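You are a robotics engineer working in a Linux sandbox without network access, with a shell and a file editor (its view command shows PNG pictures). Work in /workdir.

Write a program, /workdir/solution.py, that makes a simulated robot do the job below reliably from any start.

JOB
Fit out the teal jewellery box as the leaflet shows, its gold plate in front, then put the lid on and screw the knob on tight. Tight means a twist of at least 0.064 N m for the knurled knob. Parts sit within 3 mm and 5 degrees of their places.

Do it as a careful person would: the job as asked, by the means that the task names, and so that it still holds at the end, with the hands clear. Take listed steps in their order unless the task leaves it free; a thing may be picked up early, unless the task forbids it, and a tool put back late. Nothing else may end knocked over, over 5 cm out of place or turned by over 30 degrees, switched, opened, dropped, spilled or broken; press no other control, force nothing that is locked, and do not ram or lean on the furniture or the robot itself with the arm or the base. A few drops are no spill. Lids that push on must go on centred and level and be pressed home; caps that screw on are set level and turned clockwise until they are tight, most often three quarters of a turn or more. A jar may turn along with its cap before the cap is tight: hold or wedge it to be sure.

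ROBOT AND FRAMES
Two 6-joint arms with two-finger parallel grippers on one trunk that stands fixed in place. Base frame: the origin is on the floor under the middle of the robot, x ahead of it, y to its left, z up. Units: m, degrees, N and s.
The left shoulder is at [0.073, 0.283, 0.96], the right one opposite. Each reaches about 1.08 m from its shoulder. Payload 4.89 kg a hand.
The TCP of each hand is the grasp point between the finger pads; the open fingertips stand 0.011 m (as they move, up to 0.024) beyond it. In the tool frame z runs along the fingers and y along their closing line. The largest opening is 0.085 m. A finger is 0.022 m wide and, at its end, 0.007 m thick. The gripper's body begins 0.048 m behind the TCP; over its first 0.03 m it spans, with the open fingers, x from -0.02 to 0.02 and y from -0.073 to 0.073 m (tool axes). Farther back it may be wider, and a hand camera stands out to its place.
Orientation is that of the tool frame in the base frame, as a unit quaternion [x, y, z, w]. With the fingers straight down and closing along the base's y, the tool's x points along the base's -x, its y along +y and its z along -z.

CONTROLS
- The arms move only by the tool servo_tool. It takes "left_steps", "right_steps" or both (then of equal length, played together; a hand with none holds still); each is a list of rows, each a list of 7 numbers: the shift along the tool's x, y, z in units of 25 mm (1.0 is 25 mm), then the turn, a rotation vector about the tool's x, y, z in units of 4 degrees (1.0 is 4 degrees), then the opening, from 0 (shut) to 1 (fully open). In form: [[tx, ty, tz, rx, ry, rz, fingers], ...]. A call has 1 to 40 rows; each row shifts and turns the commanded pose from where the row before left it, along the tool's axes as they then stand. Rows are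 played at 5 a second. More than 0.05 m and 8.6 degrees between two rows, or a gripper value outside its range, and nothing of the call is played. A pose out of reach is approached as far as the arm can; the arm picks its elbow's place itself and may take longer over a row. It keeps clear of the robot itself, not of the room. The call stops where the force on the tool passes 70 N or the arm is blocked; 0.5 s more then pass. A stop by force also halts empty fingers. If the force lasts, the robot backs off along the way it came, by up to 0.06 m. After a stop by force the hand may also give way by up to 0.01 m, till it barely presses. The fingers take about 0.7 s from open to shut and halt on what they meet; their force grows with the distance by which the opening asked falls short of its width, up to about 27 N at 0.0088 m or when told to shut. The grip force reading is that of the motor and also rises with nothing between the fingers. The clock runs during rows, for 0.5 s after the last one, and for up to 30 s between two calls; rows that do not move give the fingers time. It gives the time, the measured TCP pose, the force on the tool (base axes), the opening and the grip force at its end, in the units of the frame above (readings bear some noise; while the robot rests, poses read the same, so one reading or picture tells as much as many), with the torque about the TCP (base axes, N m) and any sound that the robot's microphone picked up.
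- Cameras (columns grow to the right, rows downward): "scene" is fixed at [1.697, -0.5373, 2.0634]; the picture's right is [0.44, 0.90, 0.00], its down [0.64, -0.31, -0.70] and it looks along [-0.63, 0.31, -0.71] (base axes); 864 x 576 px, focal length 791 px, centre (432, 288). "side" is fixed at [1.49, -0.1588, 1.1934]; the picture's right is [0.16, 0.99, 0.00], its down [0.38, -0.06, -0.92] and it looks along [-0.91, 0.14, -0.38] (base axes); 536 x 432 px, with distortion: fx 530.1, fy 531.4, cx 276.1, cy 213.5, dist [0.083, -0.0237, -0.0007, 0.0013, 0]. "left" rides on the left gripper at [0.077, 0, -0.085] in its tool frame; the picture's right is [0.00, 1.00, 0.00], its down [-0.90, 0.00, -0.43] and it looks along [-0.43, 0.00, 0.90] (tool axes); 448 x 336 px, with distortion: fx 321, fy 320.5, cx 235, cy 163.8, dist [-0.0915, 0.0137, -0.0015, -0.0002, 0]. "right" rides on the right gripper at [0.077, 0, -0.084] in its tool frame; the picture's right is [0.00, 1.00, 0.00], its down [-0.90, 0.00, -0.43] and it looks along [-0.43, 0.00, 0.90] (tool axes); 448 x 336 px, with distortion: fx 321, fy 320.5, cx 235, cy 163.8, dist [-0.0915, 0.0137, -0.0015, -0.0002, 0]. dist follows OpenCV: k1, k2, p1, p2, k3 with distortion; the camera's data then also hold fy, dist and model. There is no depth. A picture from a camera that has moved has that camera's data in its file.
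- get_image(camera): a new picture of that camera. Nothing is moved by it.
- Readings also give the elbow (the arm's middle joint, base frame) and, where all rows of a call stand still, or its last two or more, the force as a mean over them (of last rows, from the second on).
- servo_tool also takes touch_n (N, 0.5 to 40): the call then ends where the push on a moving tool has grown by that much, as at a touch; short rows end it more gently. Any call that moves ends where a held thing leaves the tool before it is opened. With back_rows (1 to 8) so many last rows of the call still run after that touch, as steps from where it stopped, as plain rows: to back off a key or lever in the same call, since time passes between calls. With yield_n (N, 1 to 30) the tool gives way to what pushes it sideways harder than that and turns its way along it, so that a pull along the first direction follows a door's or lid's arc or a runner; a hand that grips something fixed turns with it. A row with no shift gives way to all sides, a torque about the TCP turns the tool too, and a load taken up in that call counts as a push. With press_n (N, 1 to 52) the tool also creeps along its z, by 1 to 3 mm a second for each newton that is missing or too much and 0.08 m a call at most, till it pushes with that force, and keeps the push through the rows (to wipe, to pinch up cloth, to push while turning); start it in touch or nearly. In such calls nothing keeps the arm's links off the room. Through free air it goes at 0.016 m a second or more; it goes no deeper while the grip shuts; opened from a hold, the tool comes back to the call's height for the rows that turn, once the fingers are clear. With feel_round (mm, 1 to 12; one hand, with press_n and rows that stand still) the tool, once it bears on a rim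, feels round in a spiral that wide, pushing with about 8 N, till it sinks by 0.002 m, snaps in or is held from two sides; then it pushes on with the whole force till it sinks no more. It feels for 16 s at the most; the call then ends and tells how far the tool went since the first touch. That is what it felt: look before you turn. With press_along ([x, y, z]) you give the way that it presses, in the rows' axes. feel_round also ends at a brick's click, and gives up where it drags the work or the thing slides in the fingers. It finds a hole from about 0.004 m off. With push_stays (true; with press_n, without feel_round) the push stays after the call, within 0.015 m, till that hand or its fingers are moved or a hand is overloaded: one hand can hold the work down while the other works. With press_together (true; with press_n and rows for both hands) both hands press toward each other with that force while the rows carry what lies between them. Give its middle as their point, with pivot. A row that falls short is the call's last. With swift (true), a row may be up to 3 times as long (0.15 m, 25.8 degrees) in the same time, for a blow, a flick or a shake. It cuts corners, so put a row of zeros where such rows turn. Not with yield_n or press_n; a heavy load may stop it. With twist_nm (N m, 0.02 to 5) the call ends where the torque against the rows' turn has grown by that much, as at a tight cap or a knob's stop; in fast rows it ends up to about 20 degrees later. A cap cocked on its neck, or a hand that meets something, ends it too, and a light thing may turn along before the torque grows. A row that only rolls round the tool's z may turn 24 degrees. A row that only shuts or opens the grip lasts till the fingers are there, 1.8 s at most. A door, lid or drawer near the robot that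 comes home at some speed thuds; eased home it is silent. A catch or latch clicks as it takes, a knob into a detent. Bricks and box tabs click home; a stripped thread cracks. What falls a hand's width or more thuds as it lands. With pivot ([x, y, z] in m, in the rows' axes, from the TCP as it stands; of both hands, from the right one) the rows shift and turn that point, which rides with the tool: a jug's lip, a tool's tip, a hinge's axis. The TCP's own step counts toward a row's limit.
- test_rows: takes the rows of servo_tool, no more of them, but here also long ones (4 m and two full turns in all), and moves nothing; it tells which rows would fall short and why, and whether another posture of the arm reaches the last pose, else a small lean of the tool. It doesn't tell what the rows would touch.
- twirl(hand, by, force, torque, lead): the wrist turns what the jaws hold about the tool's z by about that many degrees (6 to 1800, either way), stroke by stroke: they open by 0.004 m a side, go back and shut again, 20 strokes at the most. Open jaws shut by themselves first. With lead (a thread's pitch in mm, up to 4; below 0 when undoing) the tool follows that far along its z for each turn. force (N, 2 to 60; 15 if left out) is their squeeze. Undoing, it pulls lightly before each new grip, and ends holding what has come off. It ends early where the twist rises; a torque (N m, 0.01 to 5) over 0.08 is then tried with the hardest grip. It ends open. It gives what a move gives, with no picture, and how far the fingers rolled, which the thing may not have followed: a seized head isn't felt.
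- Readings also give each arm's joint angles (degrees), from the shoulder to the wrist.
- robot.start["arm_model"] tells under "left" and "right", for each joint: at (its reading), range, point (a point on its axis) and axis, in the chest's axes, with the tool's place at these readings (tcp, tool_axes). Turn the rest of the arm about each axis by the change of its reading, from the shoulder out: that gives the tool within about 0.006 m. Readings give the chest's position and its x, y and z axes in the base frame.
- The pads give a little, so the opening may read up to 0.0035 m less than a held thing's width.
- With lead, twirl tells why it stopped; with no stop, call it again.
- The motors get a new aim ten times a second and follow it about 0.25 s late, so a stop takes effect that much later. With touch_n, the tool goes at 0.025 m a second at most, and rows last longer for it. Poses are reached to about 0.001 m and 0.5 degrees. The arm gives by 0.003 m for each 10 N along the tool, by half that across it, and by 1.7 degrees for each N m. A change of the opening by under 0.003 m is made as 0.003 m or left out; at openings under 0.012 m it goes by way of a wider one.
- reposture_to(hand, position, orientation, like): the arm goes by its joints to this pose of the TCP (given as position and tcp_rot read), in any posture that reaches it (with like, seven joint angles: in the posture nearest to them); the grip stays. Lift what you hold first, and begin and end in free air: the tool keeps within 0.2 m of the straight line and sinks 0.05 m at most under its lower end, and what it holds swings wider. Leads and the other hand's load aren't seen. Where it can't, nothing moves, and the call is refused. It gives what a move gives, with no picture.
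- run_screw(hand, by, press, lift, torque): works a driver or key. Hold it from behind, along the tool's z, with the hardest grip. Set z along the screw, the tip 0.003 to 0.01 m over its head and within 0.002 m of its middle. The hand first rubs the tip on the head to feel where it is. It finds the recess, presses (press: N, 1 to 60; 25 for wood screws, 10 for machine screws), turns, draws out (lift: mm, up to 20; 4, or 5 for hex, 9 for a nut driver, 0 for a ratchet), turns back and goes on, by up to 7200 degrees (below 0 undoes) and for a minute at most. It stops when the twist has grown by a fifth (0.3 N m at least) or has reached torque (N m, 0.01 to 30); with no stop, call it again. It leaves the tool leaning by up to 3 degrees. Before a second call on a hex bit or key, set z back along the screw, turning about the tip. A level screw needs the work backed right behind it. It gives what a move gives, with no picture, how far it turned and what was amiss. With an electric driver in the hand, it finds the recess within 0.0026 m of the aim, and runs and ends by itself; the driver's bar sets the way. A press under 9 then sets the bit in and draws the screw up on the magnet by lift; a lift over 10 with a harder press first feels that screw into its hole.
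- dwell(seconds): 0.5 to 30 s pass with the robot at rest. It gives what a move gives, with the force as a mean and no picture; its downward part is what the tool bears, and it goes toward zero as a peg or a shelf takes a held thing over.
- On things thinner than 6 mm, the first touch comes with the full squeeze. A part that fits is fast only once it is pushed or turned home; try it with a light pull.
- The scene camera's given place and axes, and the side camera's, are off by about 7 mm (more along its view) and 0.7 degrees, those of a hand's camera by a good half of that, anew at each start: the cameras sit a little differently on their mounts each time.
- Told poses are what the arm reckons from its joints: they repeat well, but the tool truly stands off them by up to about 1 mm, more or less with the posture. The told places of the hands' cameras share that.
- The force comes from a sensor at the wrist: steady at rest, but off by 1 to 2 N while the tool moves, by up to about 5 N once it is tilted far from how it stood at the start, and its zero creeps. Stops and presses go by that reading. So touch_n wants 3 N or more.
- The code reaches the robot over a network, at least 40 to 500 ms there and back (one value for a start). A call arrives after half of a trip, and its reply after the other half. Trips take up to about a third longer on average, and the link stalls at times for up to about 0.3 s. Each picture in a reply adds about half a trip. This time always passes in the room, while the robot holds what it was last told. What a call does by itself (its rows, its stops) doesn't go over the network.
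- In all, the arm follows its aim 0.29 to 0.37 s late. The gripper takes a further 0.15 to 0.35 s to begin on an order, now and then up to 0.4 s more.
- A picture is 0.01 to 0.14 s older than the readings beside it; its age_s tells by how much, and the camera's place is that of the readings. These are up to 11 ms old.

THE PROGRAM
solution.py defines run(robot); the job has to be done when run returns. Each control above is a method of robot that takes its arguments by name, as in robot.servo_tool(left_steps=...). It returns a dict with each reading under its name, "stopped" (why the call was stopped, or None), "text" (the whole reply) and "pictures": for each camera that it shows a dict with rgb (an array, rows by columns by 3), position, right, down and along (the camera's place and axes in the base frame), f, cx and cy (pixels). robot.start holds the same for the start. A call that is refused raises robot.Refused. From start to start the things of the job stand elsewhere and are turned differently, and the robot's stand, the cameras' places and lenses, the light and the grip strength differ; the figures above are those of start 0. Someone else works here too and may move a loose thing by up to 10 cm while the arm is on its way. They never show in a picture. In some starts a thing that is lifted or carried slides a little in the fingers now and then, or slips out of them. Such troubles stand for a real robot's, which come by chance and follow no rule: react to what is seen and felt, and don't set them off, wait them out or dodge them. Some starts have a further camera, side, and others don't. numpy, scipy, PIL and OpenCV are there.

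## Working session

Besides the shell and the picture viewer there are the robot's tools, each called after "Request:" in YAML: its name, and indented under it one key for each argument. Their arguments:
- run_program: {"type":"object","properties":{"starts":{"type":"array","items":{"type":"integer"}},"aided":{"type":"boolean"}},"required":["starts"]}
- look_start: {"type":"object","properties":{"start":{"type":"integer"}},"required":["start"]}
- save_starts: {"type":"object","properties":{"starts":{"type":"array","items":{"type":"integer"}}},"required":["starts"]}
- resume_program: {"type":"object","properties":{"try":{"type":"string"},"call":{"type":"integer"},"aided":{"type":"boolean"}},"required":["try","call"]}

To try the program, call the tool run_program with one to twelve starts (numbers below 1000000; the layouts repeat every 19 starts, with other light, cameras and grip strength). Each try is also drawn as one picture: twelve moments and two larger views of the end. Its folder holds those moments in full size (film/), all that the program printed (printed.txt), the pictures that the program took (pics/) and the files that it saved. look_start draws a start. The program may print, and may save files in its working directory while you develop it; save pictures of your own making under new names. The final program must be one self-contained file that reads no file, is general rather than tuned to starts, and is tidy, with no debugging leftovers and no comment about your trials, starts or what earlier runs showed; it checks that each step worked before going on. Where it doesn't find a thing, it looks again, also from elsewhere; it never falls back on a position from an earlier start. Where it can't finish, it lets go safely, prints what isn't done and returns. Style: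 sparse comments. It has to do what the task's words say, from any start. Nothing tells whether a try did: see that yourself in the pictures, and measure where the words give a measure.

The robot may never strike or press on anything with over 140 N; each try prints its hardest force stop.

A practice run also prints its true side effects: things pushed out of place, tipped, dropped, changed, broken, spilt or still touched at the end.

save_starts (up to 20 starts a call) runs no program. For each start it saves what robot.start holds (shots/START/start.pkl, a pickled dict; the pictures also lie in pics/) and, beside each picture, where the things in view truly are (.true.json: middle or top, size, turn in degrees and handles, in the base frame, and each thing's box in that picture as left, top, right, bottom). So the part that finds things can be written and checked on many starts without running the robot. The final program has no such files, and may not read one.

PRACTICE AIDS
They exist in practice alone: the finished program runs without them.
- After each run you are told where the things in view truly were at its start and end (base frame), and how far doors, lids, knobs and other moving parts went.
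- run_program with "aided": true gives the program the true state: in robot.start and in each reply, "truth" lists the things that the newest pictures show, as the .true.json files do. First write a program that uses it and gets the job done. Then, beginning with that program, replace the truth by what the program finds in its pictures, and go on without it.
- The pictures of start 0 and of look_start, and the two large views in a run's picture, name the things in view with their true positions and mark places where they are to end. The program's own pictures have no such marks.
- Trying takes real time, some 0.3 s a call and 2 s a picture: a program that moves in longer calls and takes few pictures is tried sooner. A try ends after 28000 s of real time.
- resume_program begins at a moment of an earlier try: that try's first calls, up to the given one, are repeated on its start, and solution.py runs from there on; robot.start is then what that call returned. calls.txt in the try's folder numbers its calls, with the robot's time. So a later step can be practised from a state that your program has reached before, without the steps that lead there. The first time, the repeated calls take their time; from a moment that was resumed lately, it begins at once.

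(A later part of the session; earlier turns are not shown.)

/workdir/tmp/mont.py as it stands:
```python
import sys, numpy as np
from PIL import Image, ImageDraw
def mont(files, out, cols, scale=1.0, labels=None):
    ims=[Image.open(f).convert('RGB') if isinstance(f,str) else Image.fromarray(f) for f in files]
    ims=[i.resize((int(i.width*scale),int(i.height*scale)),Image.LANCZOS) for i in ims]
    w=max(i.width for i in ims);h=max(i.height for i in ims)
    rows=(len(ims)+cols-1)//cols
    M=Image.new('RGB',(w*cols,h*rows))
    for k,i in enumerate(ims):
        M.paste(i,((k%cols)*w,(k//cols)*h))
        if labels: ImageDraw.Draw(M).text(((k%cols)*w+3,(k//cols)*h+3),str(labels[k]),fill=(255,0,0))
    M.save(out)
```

Request:
run_program:
  starts: [0,9,12]
  aided: true

```text
start 0: the program ran to its end; ended at 138 s after 104 calls; force stops 0; side effects: none; picture: runs/003_start0/film.png
truly, at the start (base frame, m): teal jewellery box middle [0.633, 0.068, 0.756], turned 1.0 degrees; long divider middle [0.421, 0.19, 0.761], turned 16.0 degrees; short divider middle [0.441, 0.119, 0.761], turned 16.0 degrees; short divider middle [0.431, 0.155, 0.761], turned 16.0 degrees; ring pad middle [0.369, -0.014, 0.758], turned 22.0 degrees; ring pad middle [0.923, -0.021, 0.758], turned -179.0 degrees; watch pillow middle [0.776, -0.076, 0.758], turned 130.0 degrees; earring pad middle [0.563, -0.103, 0.758], turned -163.0 degrees; teal box lid middle [0.926, 0.112, 0.763], turned 0.0 degrees; knurled knob middle [0.673, -0.081, 0.749], turned 37.0 degrees; leaflet middle [0.631, 0.36, 0.873], turned 4.0 degrees; divider rack middle [0.431, 0.155, 0.749], turned 16.0 degrees
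truly, at the end (base frame, m): teal jewellery box middle [0.633, 0.068, 0.756], turned 1.0 degrees; long divider middle [0.421, 0.19, 0.761], turned 16.0 degrees; short divider middle [0.441, 0.119, 0.761], turned 16.0 degrees; short divider middle [0.431, 0.155, 0.761], turned 16.0 degrees; ring pad middle [0.369, -0.014, 0.758], turned 22.0 degrees; ring pad middle [0.923, -0.021, 0.758], turned -179.0 degrees; watch pillow middle [0.776, -0.076, 0.758], turned 130.0 degrees; earring pad middle [0.563, -0.103, 0.758], turned -163.0 degrees; teal box lid middle [0.926, 0.112, 0.763], turned 0.0 degrees; knurled knob middle [0.673, -0.081, 0.749], turned 37.0 degrees; blue sweet tin middle [1.205, 0.09, 0.76], turned 0.0 degrees; leaflet middle [0.631, 0.36, 0.873], turned 4.0 degrees; red gift tray left inner wall middle [1.307, 0.07, 0.741], turned to 0.0 degrees (shut 90.0, open 0.0)
truly, parts that move: red gift tray left inner wall turns from 90 (shut) to 0 (open) degrees: 0 at the start, 0 to 0 on the way, 0 at the end
0.    0.11 -0.11] t 48.6
go err mm [ 0.5 -0.1  0.4] deg [ 0.    0.11 -0.11] t 49.8
go err mm [ 0.5 -0.6  0.4] deg [ 0.    0.11 -0.11] t 51.0
go err mm [ 0.  -0.6  0.3] deg [ 0.    0.11 -0.11] t 52.2
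go err mm [ 0.1 -0.8 -0.3] deg [ 0.    0.11 -0.11] t 53.4
go err mm [ 0.1 -0.6  0.2] deg [ 0.    0.11 -0.11] t 54.6
go err mm [ 0.4 -0.4 -0.1] deg [ 0.    0.11 -0.11] t 55.8
go err mm [ 0.3 -0.5  0.7] deg [ 0.11  0.11 -0.11] t 57.0
go err mm [ 0.2 -0.5  0.4] deg [-0.    0.11 -0.31] t 58.2
go err mm [ 0.2 -0.5  0.4] deg [-0.    0.11  0.06] t 59.5
go err mm [ 0.2 -0.5  0.4] deg [-0.    0.11 -0.14] t 60.7
go err mm [ 0.2 -0.5  0.4] deg [-0.    0.11  0.16] t 61.9
go err mm [ 0.3 -0.5  0.4] deg [ 0.    0.11 -0.11] t 63.1
grip 0.0603 0.0
grip 0.0501 0.1
grip 0.0252 0.0
grip 0.0045 0.0
grip 0.0 21.7
grip 0.0852 0.0
go err mm [ 0.  -0.5  0.1] deg [ 0.    0.11 -0.11] t 77.0
go err mm [ 0.5 -0.1 -0.3] deg [-0.24  0.08 -0.13] t 79.4
go err mm [ 0.9 -0.2 -0.3] deg [-0.13  0.1  -0.13] t 80.6
go err mm [ 0.5 -0.5  0.2] deg [ 0.07  0.09 -0.15] t 84.3
go err mm [ 0.5 -0.7  0.2] deg [-0.03  0.07 -0.17] t 86.5
go err mm [ 0.1 -0.9 -0.4] deg [-0.24 -0.27  0.08] t 89.2
go err mm [ 0.3 -0.8 -0.3] deg [-0.14 -0.22  0.08] t 90.7
go err mm [ 0.2 -0.4  0.1] deg [-0.09 -0.13  0.15] t 92.9
go err mm [ 0.1 -0.7  0. ] deg [-0.11 -0.02  0.28] t 94.1
go err mm [ 1.1 -0.3 -0. ] deg [ 0.12 -0.14  0.15] t 97.0
go err mm [ 0.5 -0.6  0. ] deg [ 0.04 -0.03  0.1 ] t 98.6
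go err mm [ 0.3 -0.2 -0.1] deg [-0.23 -0.04  0.04] t 101.2
go err mm [ 0.5 -0.2  0.1] deg [-0.09 -0.13  0.04] t 102.3
go err mm [ 1.1 -0.4  0.7] deg [-0.14 -0.13 -0.1 ] t 105.3
go err mm [ 1.1 -0.2 -0.5] deg [-0.23 -0.2  -0.12] t 106.8
go err mm [-0.1  0.5 -0.2] deg [-0.21 -0.15  0.04] t 109.4
go err mm [ 0.5 -0.2  0.3] deg [-0.21 -0.15  0.15] t 110.7
go err mm [ 1.2 -0.2  0.7] deg [ 0.08 -0.28  0.05] t 113.5
go err mm [0.4 0.1 0.6] deg [-0.09 -0.13  0.04] t 116.5
go err mm [ 0.9 -0.1  0.3] deg [-0.16 -0.32  0.02] t 119.5
go err mm [0.7 0.1 0. ] deg [-0.05 -0.24 -0.05] t 121.0
go err mm [-0.1  0.5  0.2] deg [-0.14 -0.13 -0.09] t 123.4
go err mm [0.7 0.5 0.3] deg [-0.14 -0.13 -0.09] t 124.6
go err mm [0.4 0.1 0.4] deg [-0.12  0.03 -0.06] t 127.3
go err mm [0.7 0.4 0.4] deg [-0.11  0.06 -0.22] t 129.2
go err mm [ 0.8  0.3 -0.1] deg [-0.24 -0.1   0.2 ] t 131.6
go err mm [ 0.8  0.3 -0.2] deg [-0.24 -0.1   0.2 ] t 132.8
go err mm [ 0.3 -0.6  0.3] deg [-0.05 -0.06  0.09] t 134.9
go err mm [ 0.8 -0.4  0.2] deg [ 0.08 -0.07  0.17] t 137.6

start 9: the program ran to its end; ended at 141 s after 104 calls; force stops 0; side effects: none; picture: runs/003_start9/film.png
truly, at the start (base frame, m): teal jewellery box middle [0.674, 0.151, 0.756], turned 7.0 degrees; long divider middle [0.439, 0.189, 0.761], turned -15.0 degrees; short divider middle [0.42, 0.117, 0.761], turned -15.0 degrees; short divider middle [0.43, 0.153, 0.761], turned -15.0 degrees; ring pad middle [0.431, 0.276, 0.758], turned -136.0 degrees; ring pad middle [0.814, -0.025, 0.758], turned 85.0 degrees; watch pillow middle [1.005, -0.033, 0.758], turned 7.0 degrees; earring pad middle [0.525, -0.024, 0.758], turned -52.0 degrees; teal box lid middle [0.911, 0.127, 0.763], turned -17.0 degrees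; knurled knob middle [0.647, -0.065, 0.749], turned 105.0 degrees; leaflet middle [0.612, 0.454, 0.873], turned 2.0 degrees; divider rack middle [0.43, 0.153, 0.749], turned -15.0 degrees
truly, at the end (base frame, m): teal jewellery box middle [0.674, 0.151, 0.756], turned 7.0 degrees; long divider middle [0.439, 0.189, 0.761], turned -15.0 degrees; short divider middle [0.42, 0.117, 0.761], turned -15.0 degrees; short divider middle [0.43, 0.153, 0.761], turned -15.0 degrees; ring pad middle [0.431, 0.276, 0.758], turned -136.0 degrees; ring pad middle [0.814, -0.025, 0.758], turned 85.0 degrees; watch pillow middle [1.005, -0.033, 0.758], turned 7.0 degrees; earring pad middle [0.525, -0.024, 0.758], turned -52.0 degrees; teal box lid middle [0.911, 0.127, 0.763], turned -17.0 degrees; knurled knob middle [0.647, -0.065, 0.749], turned 105.0 degrees; blue sweet tin middle [1.205, 0.14, 0.76], turned 0.0 degrees; red gift tray left inner wall middle [1.307, 0.12, 0.741], turned to 0.0 degrees (shut 90.0, open 0.0)
truly, parts that move: red gift tray left inner wall turns from 90 (shut) to 0 (open) degrees: 0 at the start, 0 to 0 on the way, 0 at the end; red gift tray left front ear turns from 90 (shut) to 0 (open) degrees: 0 at the start, 0 to 0 on the way, 0 at the end; red gift tray left wall top turns from 90 (shut) to 0 (open) degrees: 0 at the start, 0 to 0 on the way, 0 at the end; red gift tray left outer wall turns from 90 (shut) to 0 (open) degrees: 0 at the start, 0 to 0 on the way, 0 at the end
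 mm [-0.9 -0.5 -0.1] deg [0.   0.   0.11] t 49.3
go err mm [-0.6  0.1  0.3] deg [0.   0.   0.11] t 50.5
go err mm [-0.6 -0.4  0.3] deg [0.   0.   0.11] t 51.8
go err mm [ 0.  -0.8  0.3] deg [0.   0.   0.11] t 53.0
go err mm [-0.1 -0.7 -0.2] deg [0.   0.   0.11] t 54.3
go err mm [ 0.1 -0.9  0. ] deg [0.   0.   0.11] t 55.5
go err mm [-0.3 -0.9 -0.2] deg [0.   0.   0.11] t 56.8
go err mm [ 0.  -0.6  0.2] deg [0.   0.   0.11] t 58.1
go err mm [ 0.  -0.7  0.1] deg [ 0.    0.   -0.09] t 59.3
go err mm [ 0.  -0.7  0.2] deg [ 0.    0.   -0.29] t 60.6
go err mm [ 0.  -0.7  0.2] deg [ 0.    0.   -0.03] t 61.8
go err mm [ 0.  -0.7  0.2] deg [ 0.    0.   -0.19] t 63.1
go err mm [ 0.  -0.7  0.2] deg [0.   0.   0.11] t 64.3
grip 0.0604 0.2
grip 0.0504 0.2
grip 0.0252 0.1
grip 0.0044 0.0
grip 0.0 26.6
grip 0.0852 0.0
go err mm [-0.2 -0.8  0.5] deg [0.   0.   0.11] t 78.0
go err mm [-0.3 -0.4  0.7] deg [-0.01 -0.11 -0.06] t 80.5
go err mm [-0.2 -0.5  0.4] deg [-0.13 -0.1  -0.06] t 81.7
go err mm [0.4 0.  0. ] deg [-0.07  0.09  0.05] t 85.5
go err mm [-0.5  0.2  0.7] deg [-0.05 -0.06 -0.08] t 87.7
go err mm [ 0.3 -0.5 -0.1] deg [0.11 0.03 0.13] t 90.4
go err mm [ 0.1 -0.4  0.3] deg [0.11 0.03 0.13] t 92.0
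go err mm [-0.8 -0.3  0.2] deg [ 0.04 -0.23 -0.08] t 93.9
go err mm [-0.7 -0.7  0.4] deg [ 0.04 -0.23 -0.08] t 95.1
go err mm [-0.3 -0.5  0.4] deg [ 0.04 -0.03  0.1 ] t 98.1
go err mm [-0.  -0.7  0. ] deg [ 0.06 -0.01  0.01] t 99.7
go err mm [-0.8 -0.8 -0.1] deg [ 0.02 -0.11 -0.19] t 102.3
go err mm [-0.5 -0.4  0. ] deg [ 0.    0.   -0.08] t 103.6
go err mm [-0.  -0.5  0.6] deg [ 0.17 -0.21  0.07] t 106.5
go err mm [ 0.2 -0.5  0. ] deg [ 0.19 -0.19 -0.02] t 108.1
go err mm [ 0.1 -0.4  0.3] deg [-0.09 -0.13  0.04] t 110.7
go err mm [ 0.  -0.4  0.4] deg [-0.09 -0.13  0.04] t 112.0
go err mm [ 0.1 -0.5  0.8] deg [-0.05 -0.21 -0.2 ] t 115.0
go err mm [-0.  -0.4  0.5] deg [-0.05 -0.06 -0.08] t 116.8
go err mm [-0.2 -0.4  0. ] deg [0.03 0.01 0.07] t 120.0
go err mm [-0.2 -0.5  0.4] deg [ 0.05 -0.1   0.07] t 121.2
go err mm [-7.1  2.7 -0.1] deg [ 0.16 -0.42 -8.84] t 123.8
go err mm [-9.8  2.8  0. ] deg [ 0.21 -0.63 -9.04] t 125.5
go err mm [ 1.6 31.  -0.1] deg [ 0.12 -0.68 -9.09] t 128.1
go err mm [ 2.  31.1 -0.3] deg [-0.03 -0.47 -8.98] t 129.4
go err mm [-3.8 33.  -0.5] deg [ 0.23 -0.65 -8.98] t 132.4
go err mm [16.6 29.   0. ] deg [ 0.17 -0.46 -9.05] t 134.9
go err mm [23.5 25.9  0.3] deg [-0.02 -0.39 -9.06] t 137.2
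go err mm [14.8 20.8  0.3] deg [-0.05 -0.35 -9.28] t 139.9

start 12: the program ran to its end; ended at 120 s after 104 calls; force stops 0; side effects: none; picture: runs/003_start12/film.png
truly, at the start (base frame, m): teal jewellery box middle [0.616, 0.037, 0.756], turned -158.0 degrees; long divider middle [0.371, 0.102, 0.761], turned -18.0 degrees; short divider middle [0.348, 0.032, 0.761], turned -18.0 degrees; short divider middle [0.359, 0.067, 0.761], turned -18.0 degrees; ring pad middle [0.384, -0.183, 0.758], turned -139.0 degrees; ring pad middle [0.963, -0.106, 0.758], turned 83.0 degrees; watch pillow middle [0.572, -0.165, 0.758], turned -89.0 degrees; earring pad middle [0.342, -0.066, 0.758], turned 8.0 degrees; teal box lid middle [0.848, 0.04, 0.763], turned 4.0 degrees; knurled knob middle [0.659, -0.2, 0.749], turned -112.0 degrees; leaflet middle [0.632, 0.271, 0.873], turned 3.0 degrees; divider rack middle [0.359, 0.067, 0.749], turned -18.0 degrees
truly, at the end (base frame, m): teal jewellery box middle [0.616, 0.037, 0.756], turned -158.0 degrees; long divider middle [0.371, 0.102, 0.761], turned -18.0 degrees; short divider middle [0.348, 0.032, 0.761], turned -18.0 degrees; short divider middle [0.359, 0.067, 0.761], turned -18.0 degrees; ring pad middle [0.384, -0.183, 0.758], turned -139.0 degrees; ring pad middle [0.963, -0.106, 0.758], turned 83.0 degrees; watch pillow middle [0.572, -0.165, 0.758], turned -89.0 degrees; earring pad middle [0.342, -0.066, 0.758], turned 8.0 degrees; teal box lid middle [0.848, 0.04, 0.763], turned 4.0 degrees; knurled knob middle [0.659, -0.2, 0.749], turned -112.0 degrees; leaflet middle [0.632, 0.271, 0.873], turned 3.0 degrees; blue sweet tin middle [1.155, -0.01, 0.76], turned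 0.0 degrees
truly, parts that move: red gift tray left inner wall turns from 90 (shut) to 0 (open) degrees: 0 at the start, 0 to 0 on the way, 0 at the end; red gift tray left wall top turns from 90 (shut) to 0 (open) degrees: 0 at the start, 0 to 0 on the way, 0 at the end; red gift tray left front ear turns from 90 (shut) to 0 (open) degrees: 0 at the start, 0 to 0 on the way, 0 at the end; red gift tray left outer wall turns from 90 (shut) to 0 (open) degrees: 0 at the start, 0 to 0 on the way, 0 at the end; red gift tray left back ear turns from 90 (shut) to 0 (open) degrees: 0 at the start, 0 to 0 on the way, 0 at the end
2.0
go err mm [-0.7 -1.1  0.5] deg [0.11 0.   0.  ] t 43.0
go err mm [-1.  -1.1  0.5] deg [0.11 0.   0.  ] t 44.1
go err mm [-0.6 -0.6  0.5] deg [0.11 0.   0.  ] t 45.1
go err mm [-0.5 -1.2  0.6] deg [0.11 0.   0.  ] t 46.1
go err mm [-0.8 -0.8  0.8] deg [0.11 0.   0.  ] t 47.2
go err mm [-1.  -0.5  0.7] deg [0.11 0.   0.  ] t 48.2
go err mm [-0.8 -0.4  0.7] deg [0.11 0.   0.  ] t 49.2
go err mm [-0.6 -0.7  0.3] deg [0.11 0.   0.  ] t 50.3
go err mm [-0.7 -0.8  0.6] deg [ 0.11  0.   -0.2 ] t 51.3
go err mm [-0.7 -0.7  0.6] deg [0.11 0.   0.06] t 52.3
go err mm [-0.7 -0.7  0.6] deg [ 0.11  0.   -0.14] t 53.4
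go err mm [-0.7 -0.7  0.6] deg [0.11 0.   0.16] t 54.4
go err mm [-0.7 -0.7  0.6] deg [0.11 0.   0.  ] t 55.5
grip 0.0605 0.1
grip 0.0503 0.0
grip 0.0252 0.1
grip 0.0044 0.1
grip 0.0 29.8
grip 0.0853 0.0
go err mm [-0.5 -0.6  0.6] deg [0.11 0.   0.  ] t 66.3
go err mm [-0.8 -0.4  0.4] deg [ 0.11 -0.02  0.05] t 68.7
go err mm [-0.5 -0.5  0.3] deg [0.13 0.1  0.05] t 69.8
go err mm [-0.6 -0.5  0.6] deg [-0.13  0.19 -0.23] t 73.1
go err mm [-0.9 -1.1  0.3] deg [-0.27 -0.01 -0.18] t 74.8
go err mm [-0.8 -1.3  0.7] deg [ 0.03 -0.11 -0.04] t 77.1
go err mm [-0.9 -1.4  0.3] deg [ 0.03 -0.11  0.07] t 78.2
go err mm [-0.8 -0.7  0.4] deg [-0.02  0.11 -0.08] t 80.5
go err mm [-1.2 -0.3  0.8] deg [-0.15  0.21 -0.08] t 81.5
go err mm [ 0.2 -0.5  1.2] deg [-0.07 -0.25  0.04] t 84.0
go err mm [-0.6 -0.5  0.6] deg [-0.14 -0.17  0.06] t 85.1
go err mm [-1.  -0.6  0.8] deg [-0.11 -0.02 -0.08] t 87.6
go err mm [-0.6 -0.4  0.7] deg [-0.11 -0.02 -0.08] t 88.6
go err mm [-0.1 -0.6  0.5] deg [-0.07 -0.36 -0.24] t 91.1
go err mm [-0.2 -0.9  0.3] deg [0.12 0.04 0.12] t 92.2
go err mm [-0.3 -1.6  0. ] deg [0.11 0.02 0.28] t 94.9
go err mm [-0.4 -1.5  0.6] deg [ 0.11  0.02 -0.19] t 95.9
go err mm [-0.4 -0.7  1.3] deg [-0.05 -0.06 -0.08] t 98.5
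go err mm [-0.1 -1.   0.6] deg [-0.23 -0.04  0.15] t 101.0
go err mm [-0.3 -1.4  0.4] deg [-0.05 -0.21 -0.2 ] t 103.5
go err mm [-0.7 -1.1  0.2] deg [-0.04 -0.03 -0.24] t 104.6
go err mm [-0.6 -0.9  0.5] deg [ 0.16  0.06 -0.03] t 107.4
go err mm [-1.  -0.6  0.2] deg [ 0.16  0.06 -0.03] t 108.5
go err mm [-0.8 -1.   0.6] deg [ 0.04  0.   -0.06] t 110.8
go err mm [-0.4 -0.8  0.6] deg [-0.12  0.03 -0.06] t 112.3
go err mm [-0.1 -0.8  0.8] deg [-0.03 -0.14 -0.25] t 114.3
go err mm [-0.  -0.8  0.9] deg [-0.05 -0.17 -0.11] t 115.4
go err mm [-1.1 -1.2  0.5] deg [-0.12 -0.06 -0.06] t 117.1
go err mm [-0.3 -1.3  0.7] deg [ 0.13 -0.25 -0.14] t 119.4
```

```bash
cd /workdir; python3 - <<'E'
import sys,pickle,cv2,numpy as np; sys.path.insert(0,'tmp')
from mont import mont
L=pickle.load(open('runs/003_start0/log.pkl','rb'))
print([(i,n) for i,(n,r) in enumerate(L)])
im=lambda i:L[i][1]['pictures']['right']['rgb']
mont([im(i) for i in (0,1,2,8,9,10,13,14,16,17,21,34)],'tmp/a.png',4,1.0,(0,1,2,8,9,10,13,14,16,17,21,34))
def crop(i,x,y,w=75,h=56): return cv2.resize(im(i)[y:y+h,x:x+w],(w*8,h*8),interpolation=cv2.INTER_CUBIC)
L2=pickle.load(open('runs/002_start0/log.pkl','rb'))
L+=L2;n=len(L)-len(L2)
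mont([crop(n,120,20),crop(n,190,20),crop(n+1,190,160),crop(n+2,65,50),crop(n+5,160,165),crop(n+11,195,135)],'tmp/b.png',3)
E
```

```text
[(0, 'survey'), (1, 'survey'), (2, 'survey'), (3, 'box'), (4, 'box'), (5, 'box'), (6, 'box'), (7, 'box'), (8, 'box'), (9, 'box'), (10, 'box'), (11, 'box'), (12, 'box'), (13, 'boxlow'), (14, 'fingers0.060'), (15, 'fingers0.050'), (16, 'fingers0.025'), (17, 'fingers0.004'), (18, 'fingers0.000'), (19, 'rack'), (20, 'rack'), (21, 'rack'), (22, 'rack'), (23, 'ring pad'), (24, 'ring pad'), (25, 'earring pad'), (26, 'earring pad'), (27, 'knurled knob'), (28, 'knurled knob'), (29, 'watch pillow'), (30, 'watch pillow'), (31, 'ring pad'), (32, 'ring pad'), (33, 'lid'), (34, 'lid'), (35, 'lid'), (36, 'scene')]
```

View /workdir/tmp/a.png

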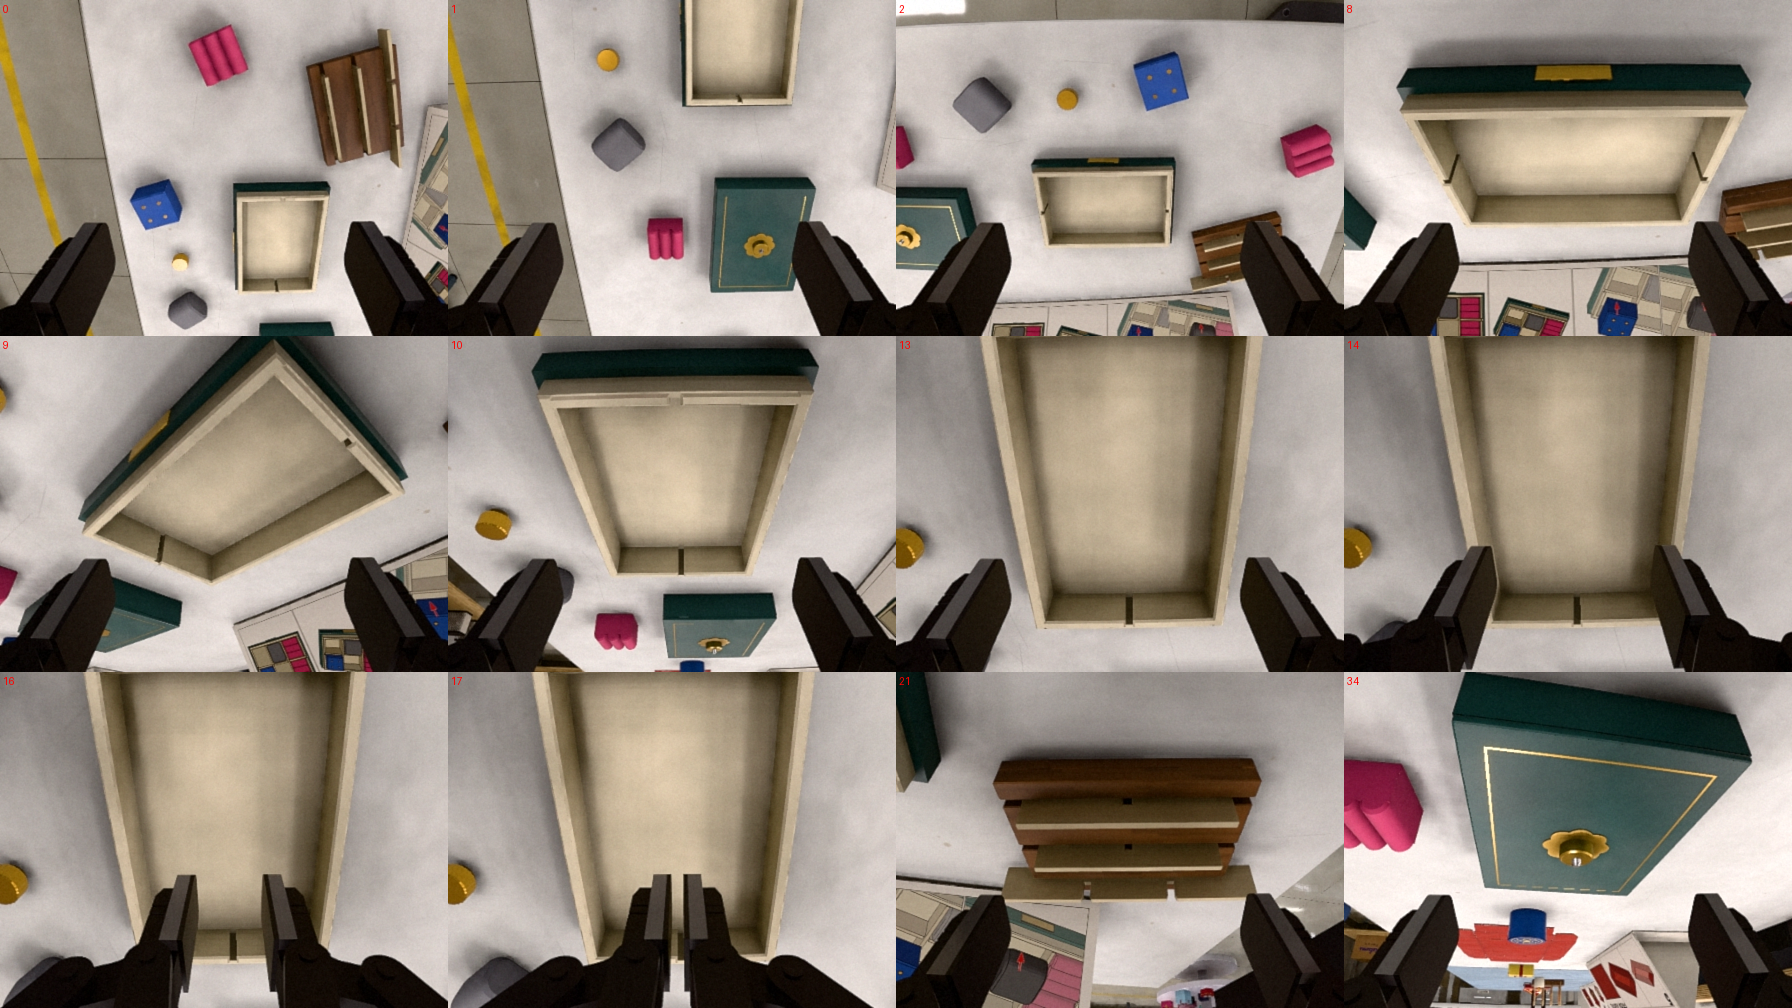

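View /workdir/tmp/b.png

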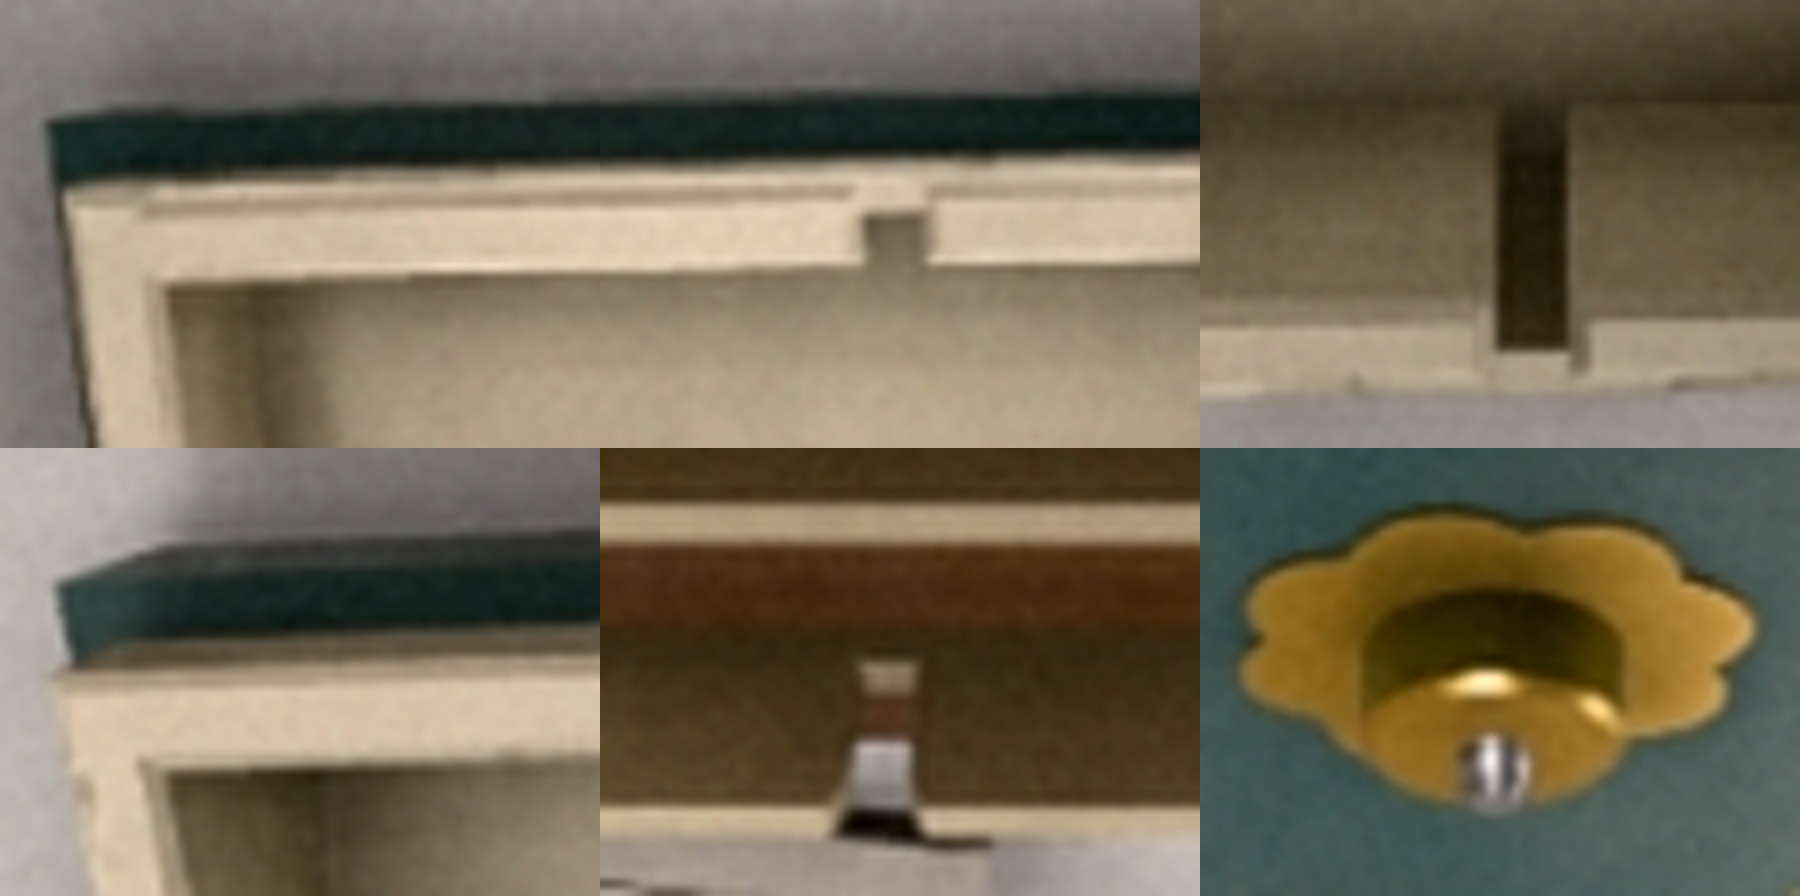

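```bash
cd /workdir; mkdir -p src; cat > src/a_core.py <<'E'
"""Fits out the teal jewellery box, puts its lid on and screws the knob tight."""
import itertools

import cv2
import numpy as np
from scipy import ndimage
from scipy.spatial.transform import Rotation

MM = 0.001
UP = np.array([0.0, 0.0, 1.0])
DOWN = np.diag([-1.0, 1.0, -1.0])


# ---------------------------------------------------------------- poses

def pose(p=(0, 0, 0), R=None):
    T = np.eye(4)
    T[:3, 3] = p
    if R is not None:
        T[:3, :3] = R
    return T


def rot(vec):
    return cv2.Rodrigues(np.asarray(vec, float))[0]


def rot_vec(R):
    return Rotation.from_matrix(R).as_rotvec()


def rx(deg):
    return rot([np.radians(deg), 0, 0])


def ry(deg):
    return rot([0, np.radians(deg), 0])


def rz(deg):
    return rot([0, 0, np.radians(deg)])


def inv(T):
    return pose(-T[:3, :3].T @ T[:3, 3], T[:3, :3].T)


def apply(T, points):
    return np.asarray(points) @ T[:3, :3].T + T[:3, 3]


def nudge(T, step):
    """T shifted and turned in its own axes."""
    return T @ pose(step[:3], rot(step[3:]))


def raised(T, dz):
    return pose((0, 0, dz)) @ T


def yaw_of(T):
    return np.degrees(np.arctan2(T[1, 0], T[0, 0]))


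def wrap(deg, period=360):
    return (deg + period / 2) % period - period / 2


def gap(A, B):
    """Distance and angle (degrees) between two poses."""
    D = inv(A) @ B
    return np.linalg.norm(D[:3, 3]), np.degrees(np.linalg.norm(rot_vec(D[:3, :3])))


E
cat > src/c_vision.py <<'E'
# ---------------------------------------------------------------- pictures

CHANNELS = {
    "light": (1 / 3, 1 / 3, 1 / 3),
    "dark": (-1 / 3, -1 / 3, -1 / 3),
    "cream": (1.0, 1.0, -2.0),
    "pink": (1.0, -1.0, 0.0),
    "blue": (-1.0, 0.0, 1.0),
    "gold": (1.0, 0.0, -1.0),
    "plain": (-1.0, 0.0, 1.0),
    "pale": (-0.2, 1.2, 0.0),
}


class Camera:
    """What is learnt about a camera: its error on the mount and its colour cast."""

    def __init__(self):
        self.error = np.zeros(6)
        self.white = None


class View:
    def __init__(self, picture, camera, blind=()):
        self.camera = camera
        self.blind = list(blind)
        axes = np.column_stack([picture[k] for k in ("right", "down", "along")])
        self.told = pose(picture["position"], Rotation.from_matrix(axes).as_matrix())
        self.f = np.array([picture["f"], picture.get("fy", picture["f"])], float)
        self.c = np.array([picture["cx"], picture["cy"]], float)
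        self.dist = np.array(picture.get("dist", np.zeros(5)), float)
        self.raw = np.asarray(picture["rgb"], np.float32)
        self.size = np.array(self.raw.shape[1::-1])
        self.white = camera.white if camera.white is not None else self.table_colour()
        self.rgb = self.raw / self.white.astype(np.float32)
        self._channels = {}

    def table_colour(self):
        pixels = cv2.blur(self.raw, (5, 5))[::4, ::4].reshape(-1, 3)
        level = pixels.sum(1)
        low, high = np.percentile(level, [65, 90])
        return np.median(pixels[(level >= low) & (level <= high)], axis=0)

    @property
    def pose(self):
        return nudge(self.told, self.camera.error)

    def channel(self, name):
        if name not in self._channels:
            self._channels[name] = self.rgb @ np.array(CHANNELS[name], np.float32)
        return self._channels[name]

    def flat(self, points, at=None):
        q = apply(inv(self.pose if at is None else at), points)
        return q[..., :2] / np.maximum(q[..., 2:], 0.01)

    def bend(self, xy):
        k1, k2, p1, p2, k3 = self.dist[:5]
        x, y = xy[..., 0], xy[..., 1]
        r2 = x * x + y * y
        s = np.minimum(r2, 1.5)
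        k = 1 + s * (k1 + s * (k2 + s * k3))
        u = x * k + 2 * p1 * x * y + p2 * (r2 + 2 * x * x)
        v = y * k + 2 * p2 * x * y + p1 * (r2 + 2 * y * y)
        return np.stack([u, v], -1) * self.f + self.c

    def project(self, points, at=None):
        return self.bend(self.flat(points, at))

    def on_plane(self, pixels, z):
        K = np.array([[self.f[0], 0, self.c[0]], [0, self.f[1], self.c[1]], [0, 0, 1]])
        xy = cv2.undistortPoints(np.reshape(pixels, (-1, 1, 2)).astype(float), K, self.dist)[:, 0]
        T = self.pose
        rays = np.column_stack([xy, np.ones(len(xy))]) @ T[:3, :3].T
        return T[:3, 3] + rays * ((z - T[2, 3]) / np.minimum(rays[:, 2], -0.02))[:, None]

    def hull(self, points):
        xy = self.flat(points)
        return cv2.convexHull((xy * 1000).astype(np.float32), returnPoints=False)[:, 0], xy

    def covers(self, points, xy, margin):
        """Which of the flat picture points lie within `margin` pixels of that solid's outline or in it."""
        order, corners = self.hull(points)
        if len(order) < 3:
            return np.zeros(len(xy), bool)
        a = corners[order]
        d = np.roll(a, -1, 0) - a
        out = np.column_stack([d[:, 1], -d[:, 0]]) / (np.linalg.norm(d, axis=1)[:, None] + 1e-12)
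        return (xy @ out.T - (a * out).sum(1)).max(1) * self.f[0] < margin

    def clear(self, xy, hidden=(), margin=3.0):
        uv = self.bend(xy)
        ok = ((uv > 3) & (uv < self.size - 4)).all(1)
        for solid in (*self.blind, *hidden):
            ok &= ~self.covers(solid, xy, margin)
        return ok


def sample(image, uv):
    uv = np.asarray(uv, np.float32)
    at = uv if uv.ndim == 3 else uv[None]
    values = cv2.remap(image, at[..., 0], at[..., 1], cv2.INTER_LINEAR, borderMode=cv2.BORDER_REPLICATE)
    return values if uv.ndim == 3 else values[0]


class Marks:
    """Points on a model's outlines, each with the picture edge found nearest to it."""

    def __init__(self, view, model, T, reach, hidden=(), spacing=5.0):
        solids = [apply(T, part.points) for part in model]
        found = []
        for index, (part, solid) in enumerate(zip(model, solids)):
            if part.channel:
                found.append(self._along(view, index, part, solids, reach, hidden, spacing))
        self.view = view
        (self.part, self.points, self.normal, self.uv, self.offset, self.strength) = (
            np.concatenate(column) for column in zip(*found))
        self.target = self.uv + self.normal * self.offset[:, None]

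    @staticmethod
    def _along(view, index, part, solids, reach, hidden, spacing):
        order, xy = view.hull(solids[index])
        after = np.roll(order, -1)
        lengths = np.minimum(np.linalg.norm(xy[after] - xy[order], axis=1) * view.f[0], 1500) + 1e-9
        ends = np.cumsum(lengths)
        s = np.arange(spacing / 2, ends[-1], spacing)
        side = np.searchsorted(ends, s)
        t = (1 - (ends[side] - s) / lengths[side])[:, None]
        i, j = order[side], after[side]
        points = part.points[i] * (1 - t) + part.points[j] * t
        flat = view.flat(solids[index][i] * (1 - t) + solids[index][j] * t)
        keep = view.clear(flat, hidden)
        for other, margin in part.behind:
            keep &= ~view.covers(solids[other], flat, margin)
        points, flat, heading = points[keep], flat[keep], (xy[j] - xy[i])[keep]
        uv = view.bend(flat)
        if not len(uv):
            return np.zeros(0, int), points, uv, uv, np.zeros(0), np.zeros(0)
        tangent = view.bend(flat + heading * 0.01) - uv
        tangent /= np.linalg.norm(tangent, axis=1)[:, None] + 1e-12
        normal = np.column_stack([tangent[:, 1], -tangent[:, 0]])
        steps = np.arange(-reach - 3, reach + 3.01, 0.5)
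        line = uv[:, None] + normal[:, None] * steps[None, :, None]
        image = view.channel(part.channel)
        profile = np.mean([sample(image, line + tangent[:, None] * k) for k in (-2, -1, 0, 1, 2)], 0)
        slope = -6 * ndimage.gaussian_filter1d(profile, 1.5, axis=1, order=1, mode="nearest")
        peak = (slope >= np.roll(slope, 1, 1)) & (slope > np.roll(slope, -1, 1)) & (np.abs(steps) <= reach)
        merit = np.where(peak, np.sqrt(np.maximum(slope, 0)) * (1 - 0.5 * np.abs(steps) / reach), 0)
        best = np.clip(merit.argmax(1), 1, len(steps) - 2)
        rows = np.arange(len(best))
        left, top, right = (slope[rows, best + k] for k in (-1, 0, 1))
        offset = steps[best] + 0.25 * (left - right) / np.minimum(left - 2 * top + right, -1e-9)
        seen = merit.max(1) > 0
        strength = np.where(seen, np.clip(top / part.contrast * 1.5 - 0.5, 0, 1), 0)
        return np.full(len(uv), index), points, normal, uv, np.where(seen, offset, 0), strength

    def misses(self, T, at=None):
        return ((self.view.project(apply(T, self.points), at) - self.target) * self.normal).sum(1)

    def agreement(self, slack=1.5):
        return self.strength * np.exp(-0.5 * (self.offset / slack) ** 2)


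def solve(misses, weights, start, scale, spread):
    """Robust Gauss-Newton steps; `spread` is how far each unknown is expected to lie from zero."""
    x = np.array(start, float)
    for _ in range(3):
        r = misses(x)
        J = np.column_stack([(misses(x + e * 1e-5) - r) / 1e-5 for e in np.eye(len(x))])
        w = weights / (1 + (r / scale) ** 2) / scale ** 2
        prior = 1 / np.square(spread)
        x = x - np.linalg.solve(J.T @ (J * w[:, None]) + np.diag(prior), J.T @ (w * r) + prior * x)
    return x


def fit(views, model, T, freedom, reaches=(10, 6, 4, 2.5, 2.5), hidden=()):
    """Moves T till the model's outlines lie on the pictures' edges; gives it and the share that agrees."""
    spread = np.array(freedom, float)
    free = spread > 0
    step = np.zeros(6)

    def moved(x):
        step[free] = x
        return nudge(T, step)

    x = np.zeros(free.sum())
    for reach in reaches:
        marks = [Marks(view, model, moved(x), reach, hidden) for view in views]
        weights = np.concatenate([m.strength for m in marks])
        if weights.sum() < 6:
            return moved(x), 0.0
        x = solve(lambda y: np.concatenate([m.misses(moved(y)) for m in marks]),
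                  weights / 4, x, reach / 4, spread[free])
    return moved(x), agreement(views, model, moved(x), hidden)


def agreement(views, model, T, hidden=(), slack=1.5):
    votes = np.concatenate([Marks(view, model, T, 2 * slack, hidden).agreement(slack) for view in views])
    return votes.sum() / max(len(votes), 12)


E
cat > tmp/dev.py <<'E'
import sys,pickle,glob
sys.path.insert(0,'/workdir/tmp')
from mont import mont
src=''.join(open(f).read() for f in sorted(glob.glob('/workdir/src/*.py')))
exec(compile(src,'/workdir/tmp/all.py','exec')); open('/workdir/tmp/all.py','w').write(src)
def draw(view,model,T,hidden=(),k=2,im=None,reach=3):
    if im is None: im=cv2.resize(view.raw.astype(np.uint8),None,fx=k,fy=k,interpolation=cv2.INTER_CUBIC)
    m=Marks(view,model,T,reach,hidden)
    for uv,a in zip(m.uv,m.agreement()):
        cv2.circle(im,tuple(np.round(((uv+0.5)*k-0.5)*4).astype(int)),4,(0,255,0) if a>0.5 else (255,0,0),-1,cv2.LINE_AA,2)
    return im
E
python3 - <<'E'
import pickle,numpy as np
for s in (0,9,12):
    L=pickle.load(open(f'runs/003_start{s}/log.pkl','rb'))
    out=[]
    for n,r in L[:36:3]:
        p=r['pictures']['right']; px=p['rgb'][::4,::4].reshape(-1,3).astype(float); l=px.sum(1);a,b=np.percentile(l,[65,90]); out.append(tuple(int(v) for v in np.median(px[(l>a)&(l<b)],0)))
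    print(s,out,p['dist'],p['cx'],p['cy'])
print(L[0][1].keys(), L[0][1]['text'][:300])
E
```

```text
0 [(209, 200, 194), (204, 193, 187), (199, 187, 177), (202, 192, 186), (210, 200, 191), (179, 167, 155), (201, 187, 172), (177, 168, 161), (210, 201, 196), (176, 169, 164), (200, 191, 185), (227, 218, 213)] [-0.0915  0.0137 -0.0015 -0.0002  0.    ] 235.0 163.8
9 [(141, 180, 203), (128, 163, 183), (134, 169, 188), (145, 185, 207), (150, 188, 204), (115, 143, 154), (113, 142, 153), (150, 191, 214), (154, 195, 217), (119, 152, 171), (137, 176, 199), (144, 184, 208)] [-0.0915  0.0137 -0.0015 -0.0002  0.    ] 235.0 163.8
12 [(192, 207, 220), (170, 182, 192), (169, 179, 180), (178, 189, 199), (179, 190, 193), (162, 170, 172), (168, 177, 181), (175, 188, 201), (198, 215, 230), (167, 181, 193), (179, 194, 207), (192, 208, 223)] [-0.0915  0.0137 -0.0015 -0.0002  0.    ] 235.0 163.8
dict_keys(['stopped', 'text', 'taken', 'truth', 'pictures']) taken
```

```bash
cd /workdir; cat > src/b_models.py <<'E'
# ---------------------------------------------------------------- the things, each about the middle of its foot

class Part:
    """A convex piece whose outline shows as a step in one colour channel."""

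    def __init__(self, points, channel=None, contrast=0.2, behind=()):
        self.points = np.asarray(points, float) * MM
        self.channel, self.contrast, self.behind = channel, contrast, behind


def block(length, width, low, high, x=0.0, y=0.0):
    return [(x + i * length / 2, y + j * width / 2, z)
            for i in (-1, 1) for j in (-1, 1) for z in sorted({low, high})]


def drum(radius, low, high, sides=32):
    turn = np.linspace(0, 2 * np.pi, sides, endpoint=False)
    return [(radius * np.cos(a), radius * np.sin(a), z) for a in turn for z in sorted({low, high})]


E
cat > tmp/meas.py <<'E'
exec(open('/workdir/tmp/dev.py').read())
def load(s,run=3):
    L=pickle.load(open(f'runs/{run:03d}_start{s}/log.pkl','rb'))
    st=pickle.load(open(f'runs/{run:03d}_start{s}/start.pkl','rb'))
    cam=Camera()
    V=[]
    pic=st['pictures']['right'];T0=pose(st['right_position'],Rotation.from_quat(st['right_tcp_rot']).as_matrix())
    v0=View(pic,cam); cam.mount=inv(T0)@v0.told
    cam.white=np.mean([View(r['pictures']['right'],cam).table_colour() for n,r in L[:3]],0)
    for n,r in L[:-1]:
        v=View(r['pictures']['right'],cam);v.name=n
        v.tool=v.told@inv(cam.mount)
        v.blind=[apply(v.tool,np.array(block(26,26,-50,13,0,k*53))*MM) for k in(-1,1)]
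        V.append(v)
    T={}
    for t in st['truth']: T.setdefault(t['name'],[]).append(pose([*t['centre'][:2],t['foot_top_z'][0]],rz(t['yaw'])))
    return V,cam,T
def dimfit(views,mk,d0,T,cam=None,fr=(.005,.005,.002,0,0,.05),reaches=(8,6,4,3,2.5,2,2),ds=2.):
    d0=np.array(d0,float);nd=len(d0);fr=np.array(fr);free=fr>0;nf=free.sum()
    sp=np.r_[np.ones(nd)*ds*MM,fr[free],[.004]*3+[.01]*3 if cam else []]
    x=np.zeros(len(sp))
    def un(x):
        st=np.zeros(6);st[free]=x[nd:nd+nf]
        if cam: cam.error=x[nd+nf:]
        return mk(*(d0+x[:nd]/MM)),nudge(T,st)
    for reach in reaches:
        M,Tt=un(x);ms=[Marks(v,M,Tt,reach) for v in views]
        # points follow dims: via nearest segment barycentrics
        J=[]
        for m in ms:
            Jm=np.zeros((len(m.points),3,nd))
            for k in range(nd):
                e=np.zeros(len(x));e[k]=1e-4;M2=mk(*(d0+(x+e)[:nd]/MM))
                for pi in set(m.part):
                    A=M[pi].points;dA=(M2[pi].points-A)/1e-4;sel=m.part==pi
                    C=np.linalg.lstsq(np.c_[A,np.ones(len(A))],dA,rcond=None)[0]
                    if np.abs(np.c_[A,np.ones(len(A))]@C-dA).max()<1e-6: Jm[sel,:,k]=np.c_[m.points[sel],np.ones(sel.sum())]@C
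                    else: Jm[sel,:,k]=dA[np.linalg.norm(m.points[sel][:,None]-A[None],axis=2).argmin(1)]
            J.append(Jm)
        x0=x.copy();P0=[m.points for m in ms]
        def f(y):
            _,Tt=un(y);o=[]
            for m,Jm,p in zip(ms,J,P0):
                m.points=p+Jm@(y-x0)[:nd];o.append(m.misses(Tt))
            return np.concatenate(o)
        x=solve(f,np.concatenate([m.strength for m in ms])/4,x,reach/4,sp)
    M,Tt=un(x)
    print('dims',np.round(d0+x[:nd]/MM,2),'pos',np.round(Tt[:3,3]*1000,1),'yaw %.2f'%yaw_of(Tt),'agree %.2f'%agreement(views,M,Tt), 'cam' if cam else '', np.round(np.r_[cam.error[:3]*1000,np.degrees(cam.error[3:])],2) if cam else '')
    return M,Tt
def mkbox(a,b,h,na,nb,nh,oa,ob):
    return [Part(block(a,b,0,h),'dark',0.2,[(1,2)]),Part(block(na,nb,h,nh),'cream',0.2),Part(block(oa,ob,32,32),'dark',0.1)]
if __name__=='__main__':
  ims=[]
  for s in (0,9,12):
    V,cam,T=load(s);print(np.round(cam.mount,4)[:3].tolist())
    B=[v for v in V if v.name=='box']
    M,Tt=dimfit(B,mkbox,[187,130,20,178,122,31.5,164,109],T['teal jewellery box'][0],cam,reaches=(12,10,8,6,4,3,2.5,2,2))
    for v in B:
        T1,a=fit([v],M,Tt,(.005,.005,0,0,0,.05),(3,2.5));D=inv(Tt)@T1
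        print('   ',np.round(D[:2,3]*1000,2),'%.2f %.2f'%(yaw_of(D),a),end=';')
    print()
    ims+=[draw(B[i],M,Tt) for i in (2,6)]
  mont(ims,'tmp/a.png',2)
E
python3 tmp/meas.py
```

```text
[[0.0006, -0.9022, -0.4314, 0.0757], [1.0, 0.0006, -0.0, 0.0001], [0.0003, -0.4314, 0.9022, -0.085]]
dims [188.91 132.4   19.07 180.26 123.83  31.8  165.61 109.09] pos [633.8  67.5 739.5] yaw 0.88 agree 0.93 cam [1.   0.67 2.62 0.2  0.49 0.2 ]
    [-0.03  0.05] 0.03 0.93;    [-0.12 -0.  ] -0.04 0.97;    [ 0.07 -0.08] -0.02 0.96;    [-0.01  0.05] -0.02 0.97;    [-0.07  0.03] -0.01 0.93;    [0.04 0.1 ] 0.02 0.92;    [-0.19  0.04] 0.02 0.87;    [ 0.02 -0.04] 0.05 0.92;    [0.14 0.1 ] 0.02 0.95;    [ 0.17 -0.24] -0.06 0.96;
[[-0.0007, -0.9019, -0.4319, 0.0778], [1.0, -0.0012, 0.0009, 0.0001], [-0.0013, -0.4319, 0.9019, -0.0852]]
dims [186.13 130.32  19.42 177.32 121.46  31.93 163.11 107.42] pos [673.2 152.2 738.9] yaw 7.20 agree 0.92 cam [-1.52 -0.61 14.83 -0.02 -0.17  0.07]
    [0.19 0.06] 0.01 0.97;    [-0.13  0.  ] -0.01 0.96;    [ 0.04 -0.03] 0.00 0.94;    [0.12 0.04] -0.00 0.96;    [ 0.03 -0.06] 0.01 0.88;    [-0.16  0.27] 0.03 0.87;    [-0.11 -0.21] -0.05 0.90;    [ 0.07 -0.09] -0.04 0.94;    [-0.09  0.12] -0.02 0.84;    [ 0.09 -0.02] 0.03 0.97;
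[[0.0006, -0.9032, -0.4292, 0.0775], [1.0, 0.0002, 0.001, -0.0011], [-0.0009, -0.4292, 0.9032, -0.0851]]
dims [187.64 131.5   19.3  178.76 122.57  31.83 164.3  108.3 ] pos [615.3  36.2 739.7] yaw -158.44 agree 0.92 cam [-0.17  0.14  7.82  0.18  0.02  0.24]
    [-0.25 -0.02] 0.00 0.97;    [ 0.03 -0.09] -0.00 0.97;    [-0.04  0.26] -0.03 0.87;    [-0.07 -0.16] -0.01 0.90;    [0.11 0.06] 0.03 0.96;    [ 0.06 -0.11] -0.07 0.82;    [0.08 0.11] -0.03 0.94;    [-0.27 -0.01] 0.01 0.95;    [ 0.18 -0.13] 0.04 0.94;    [0.01 0.02] 0.03 0.97;
```

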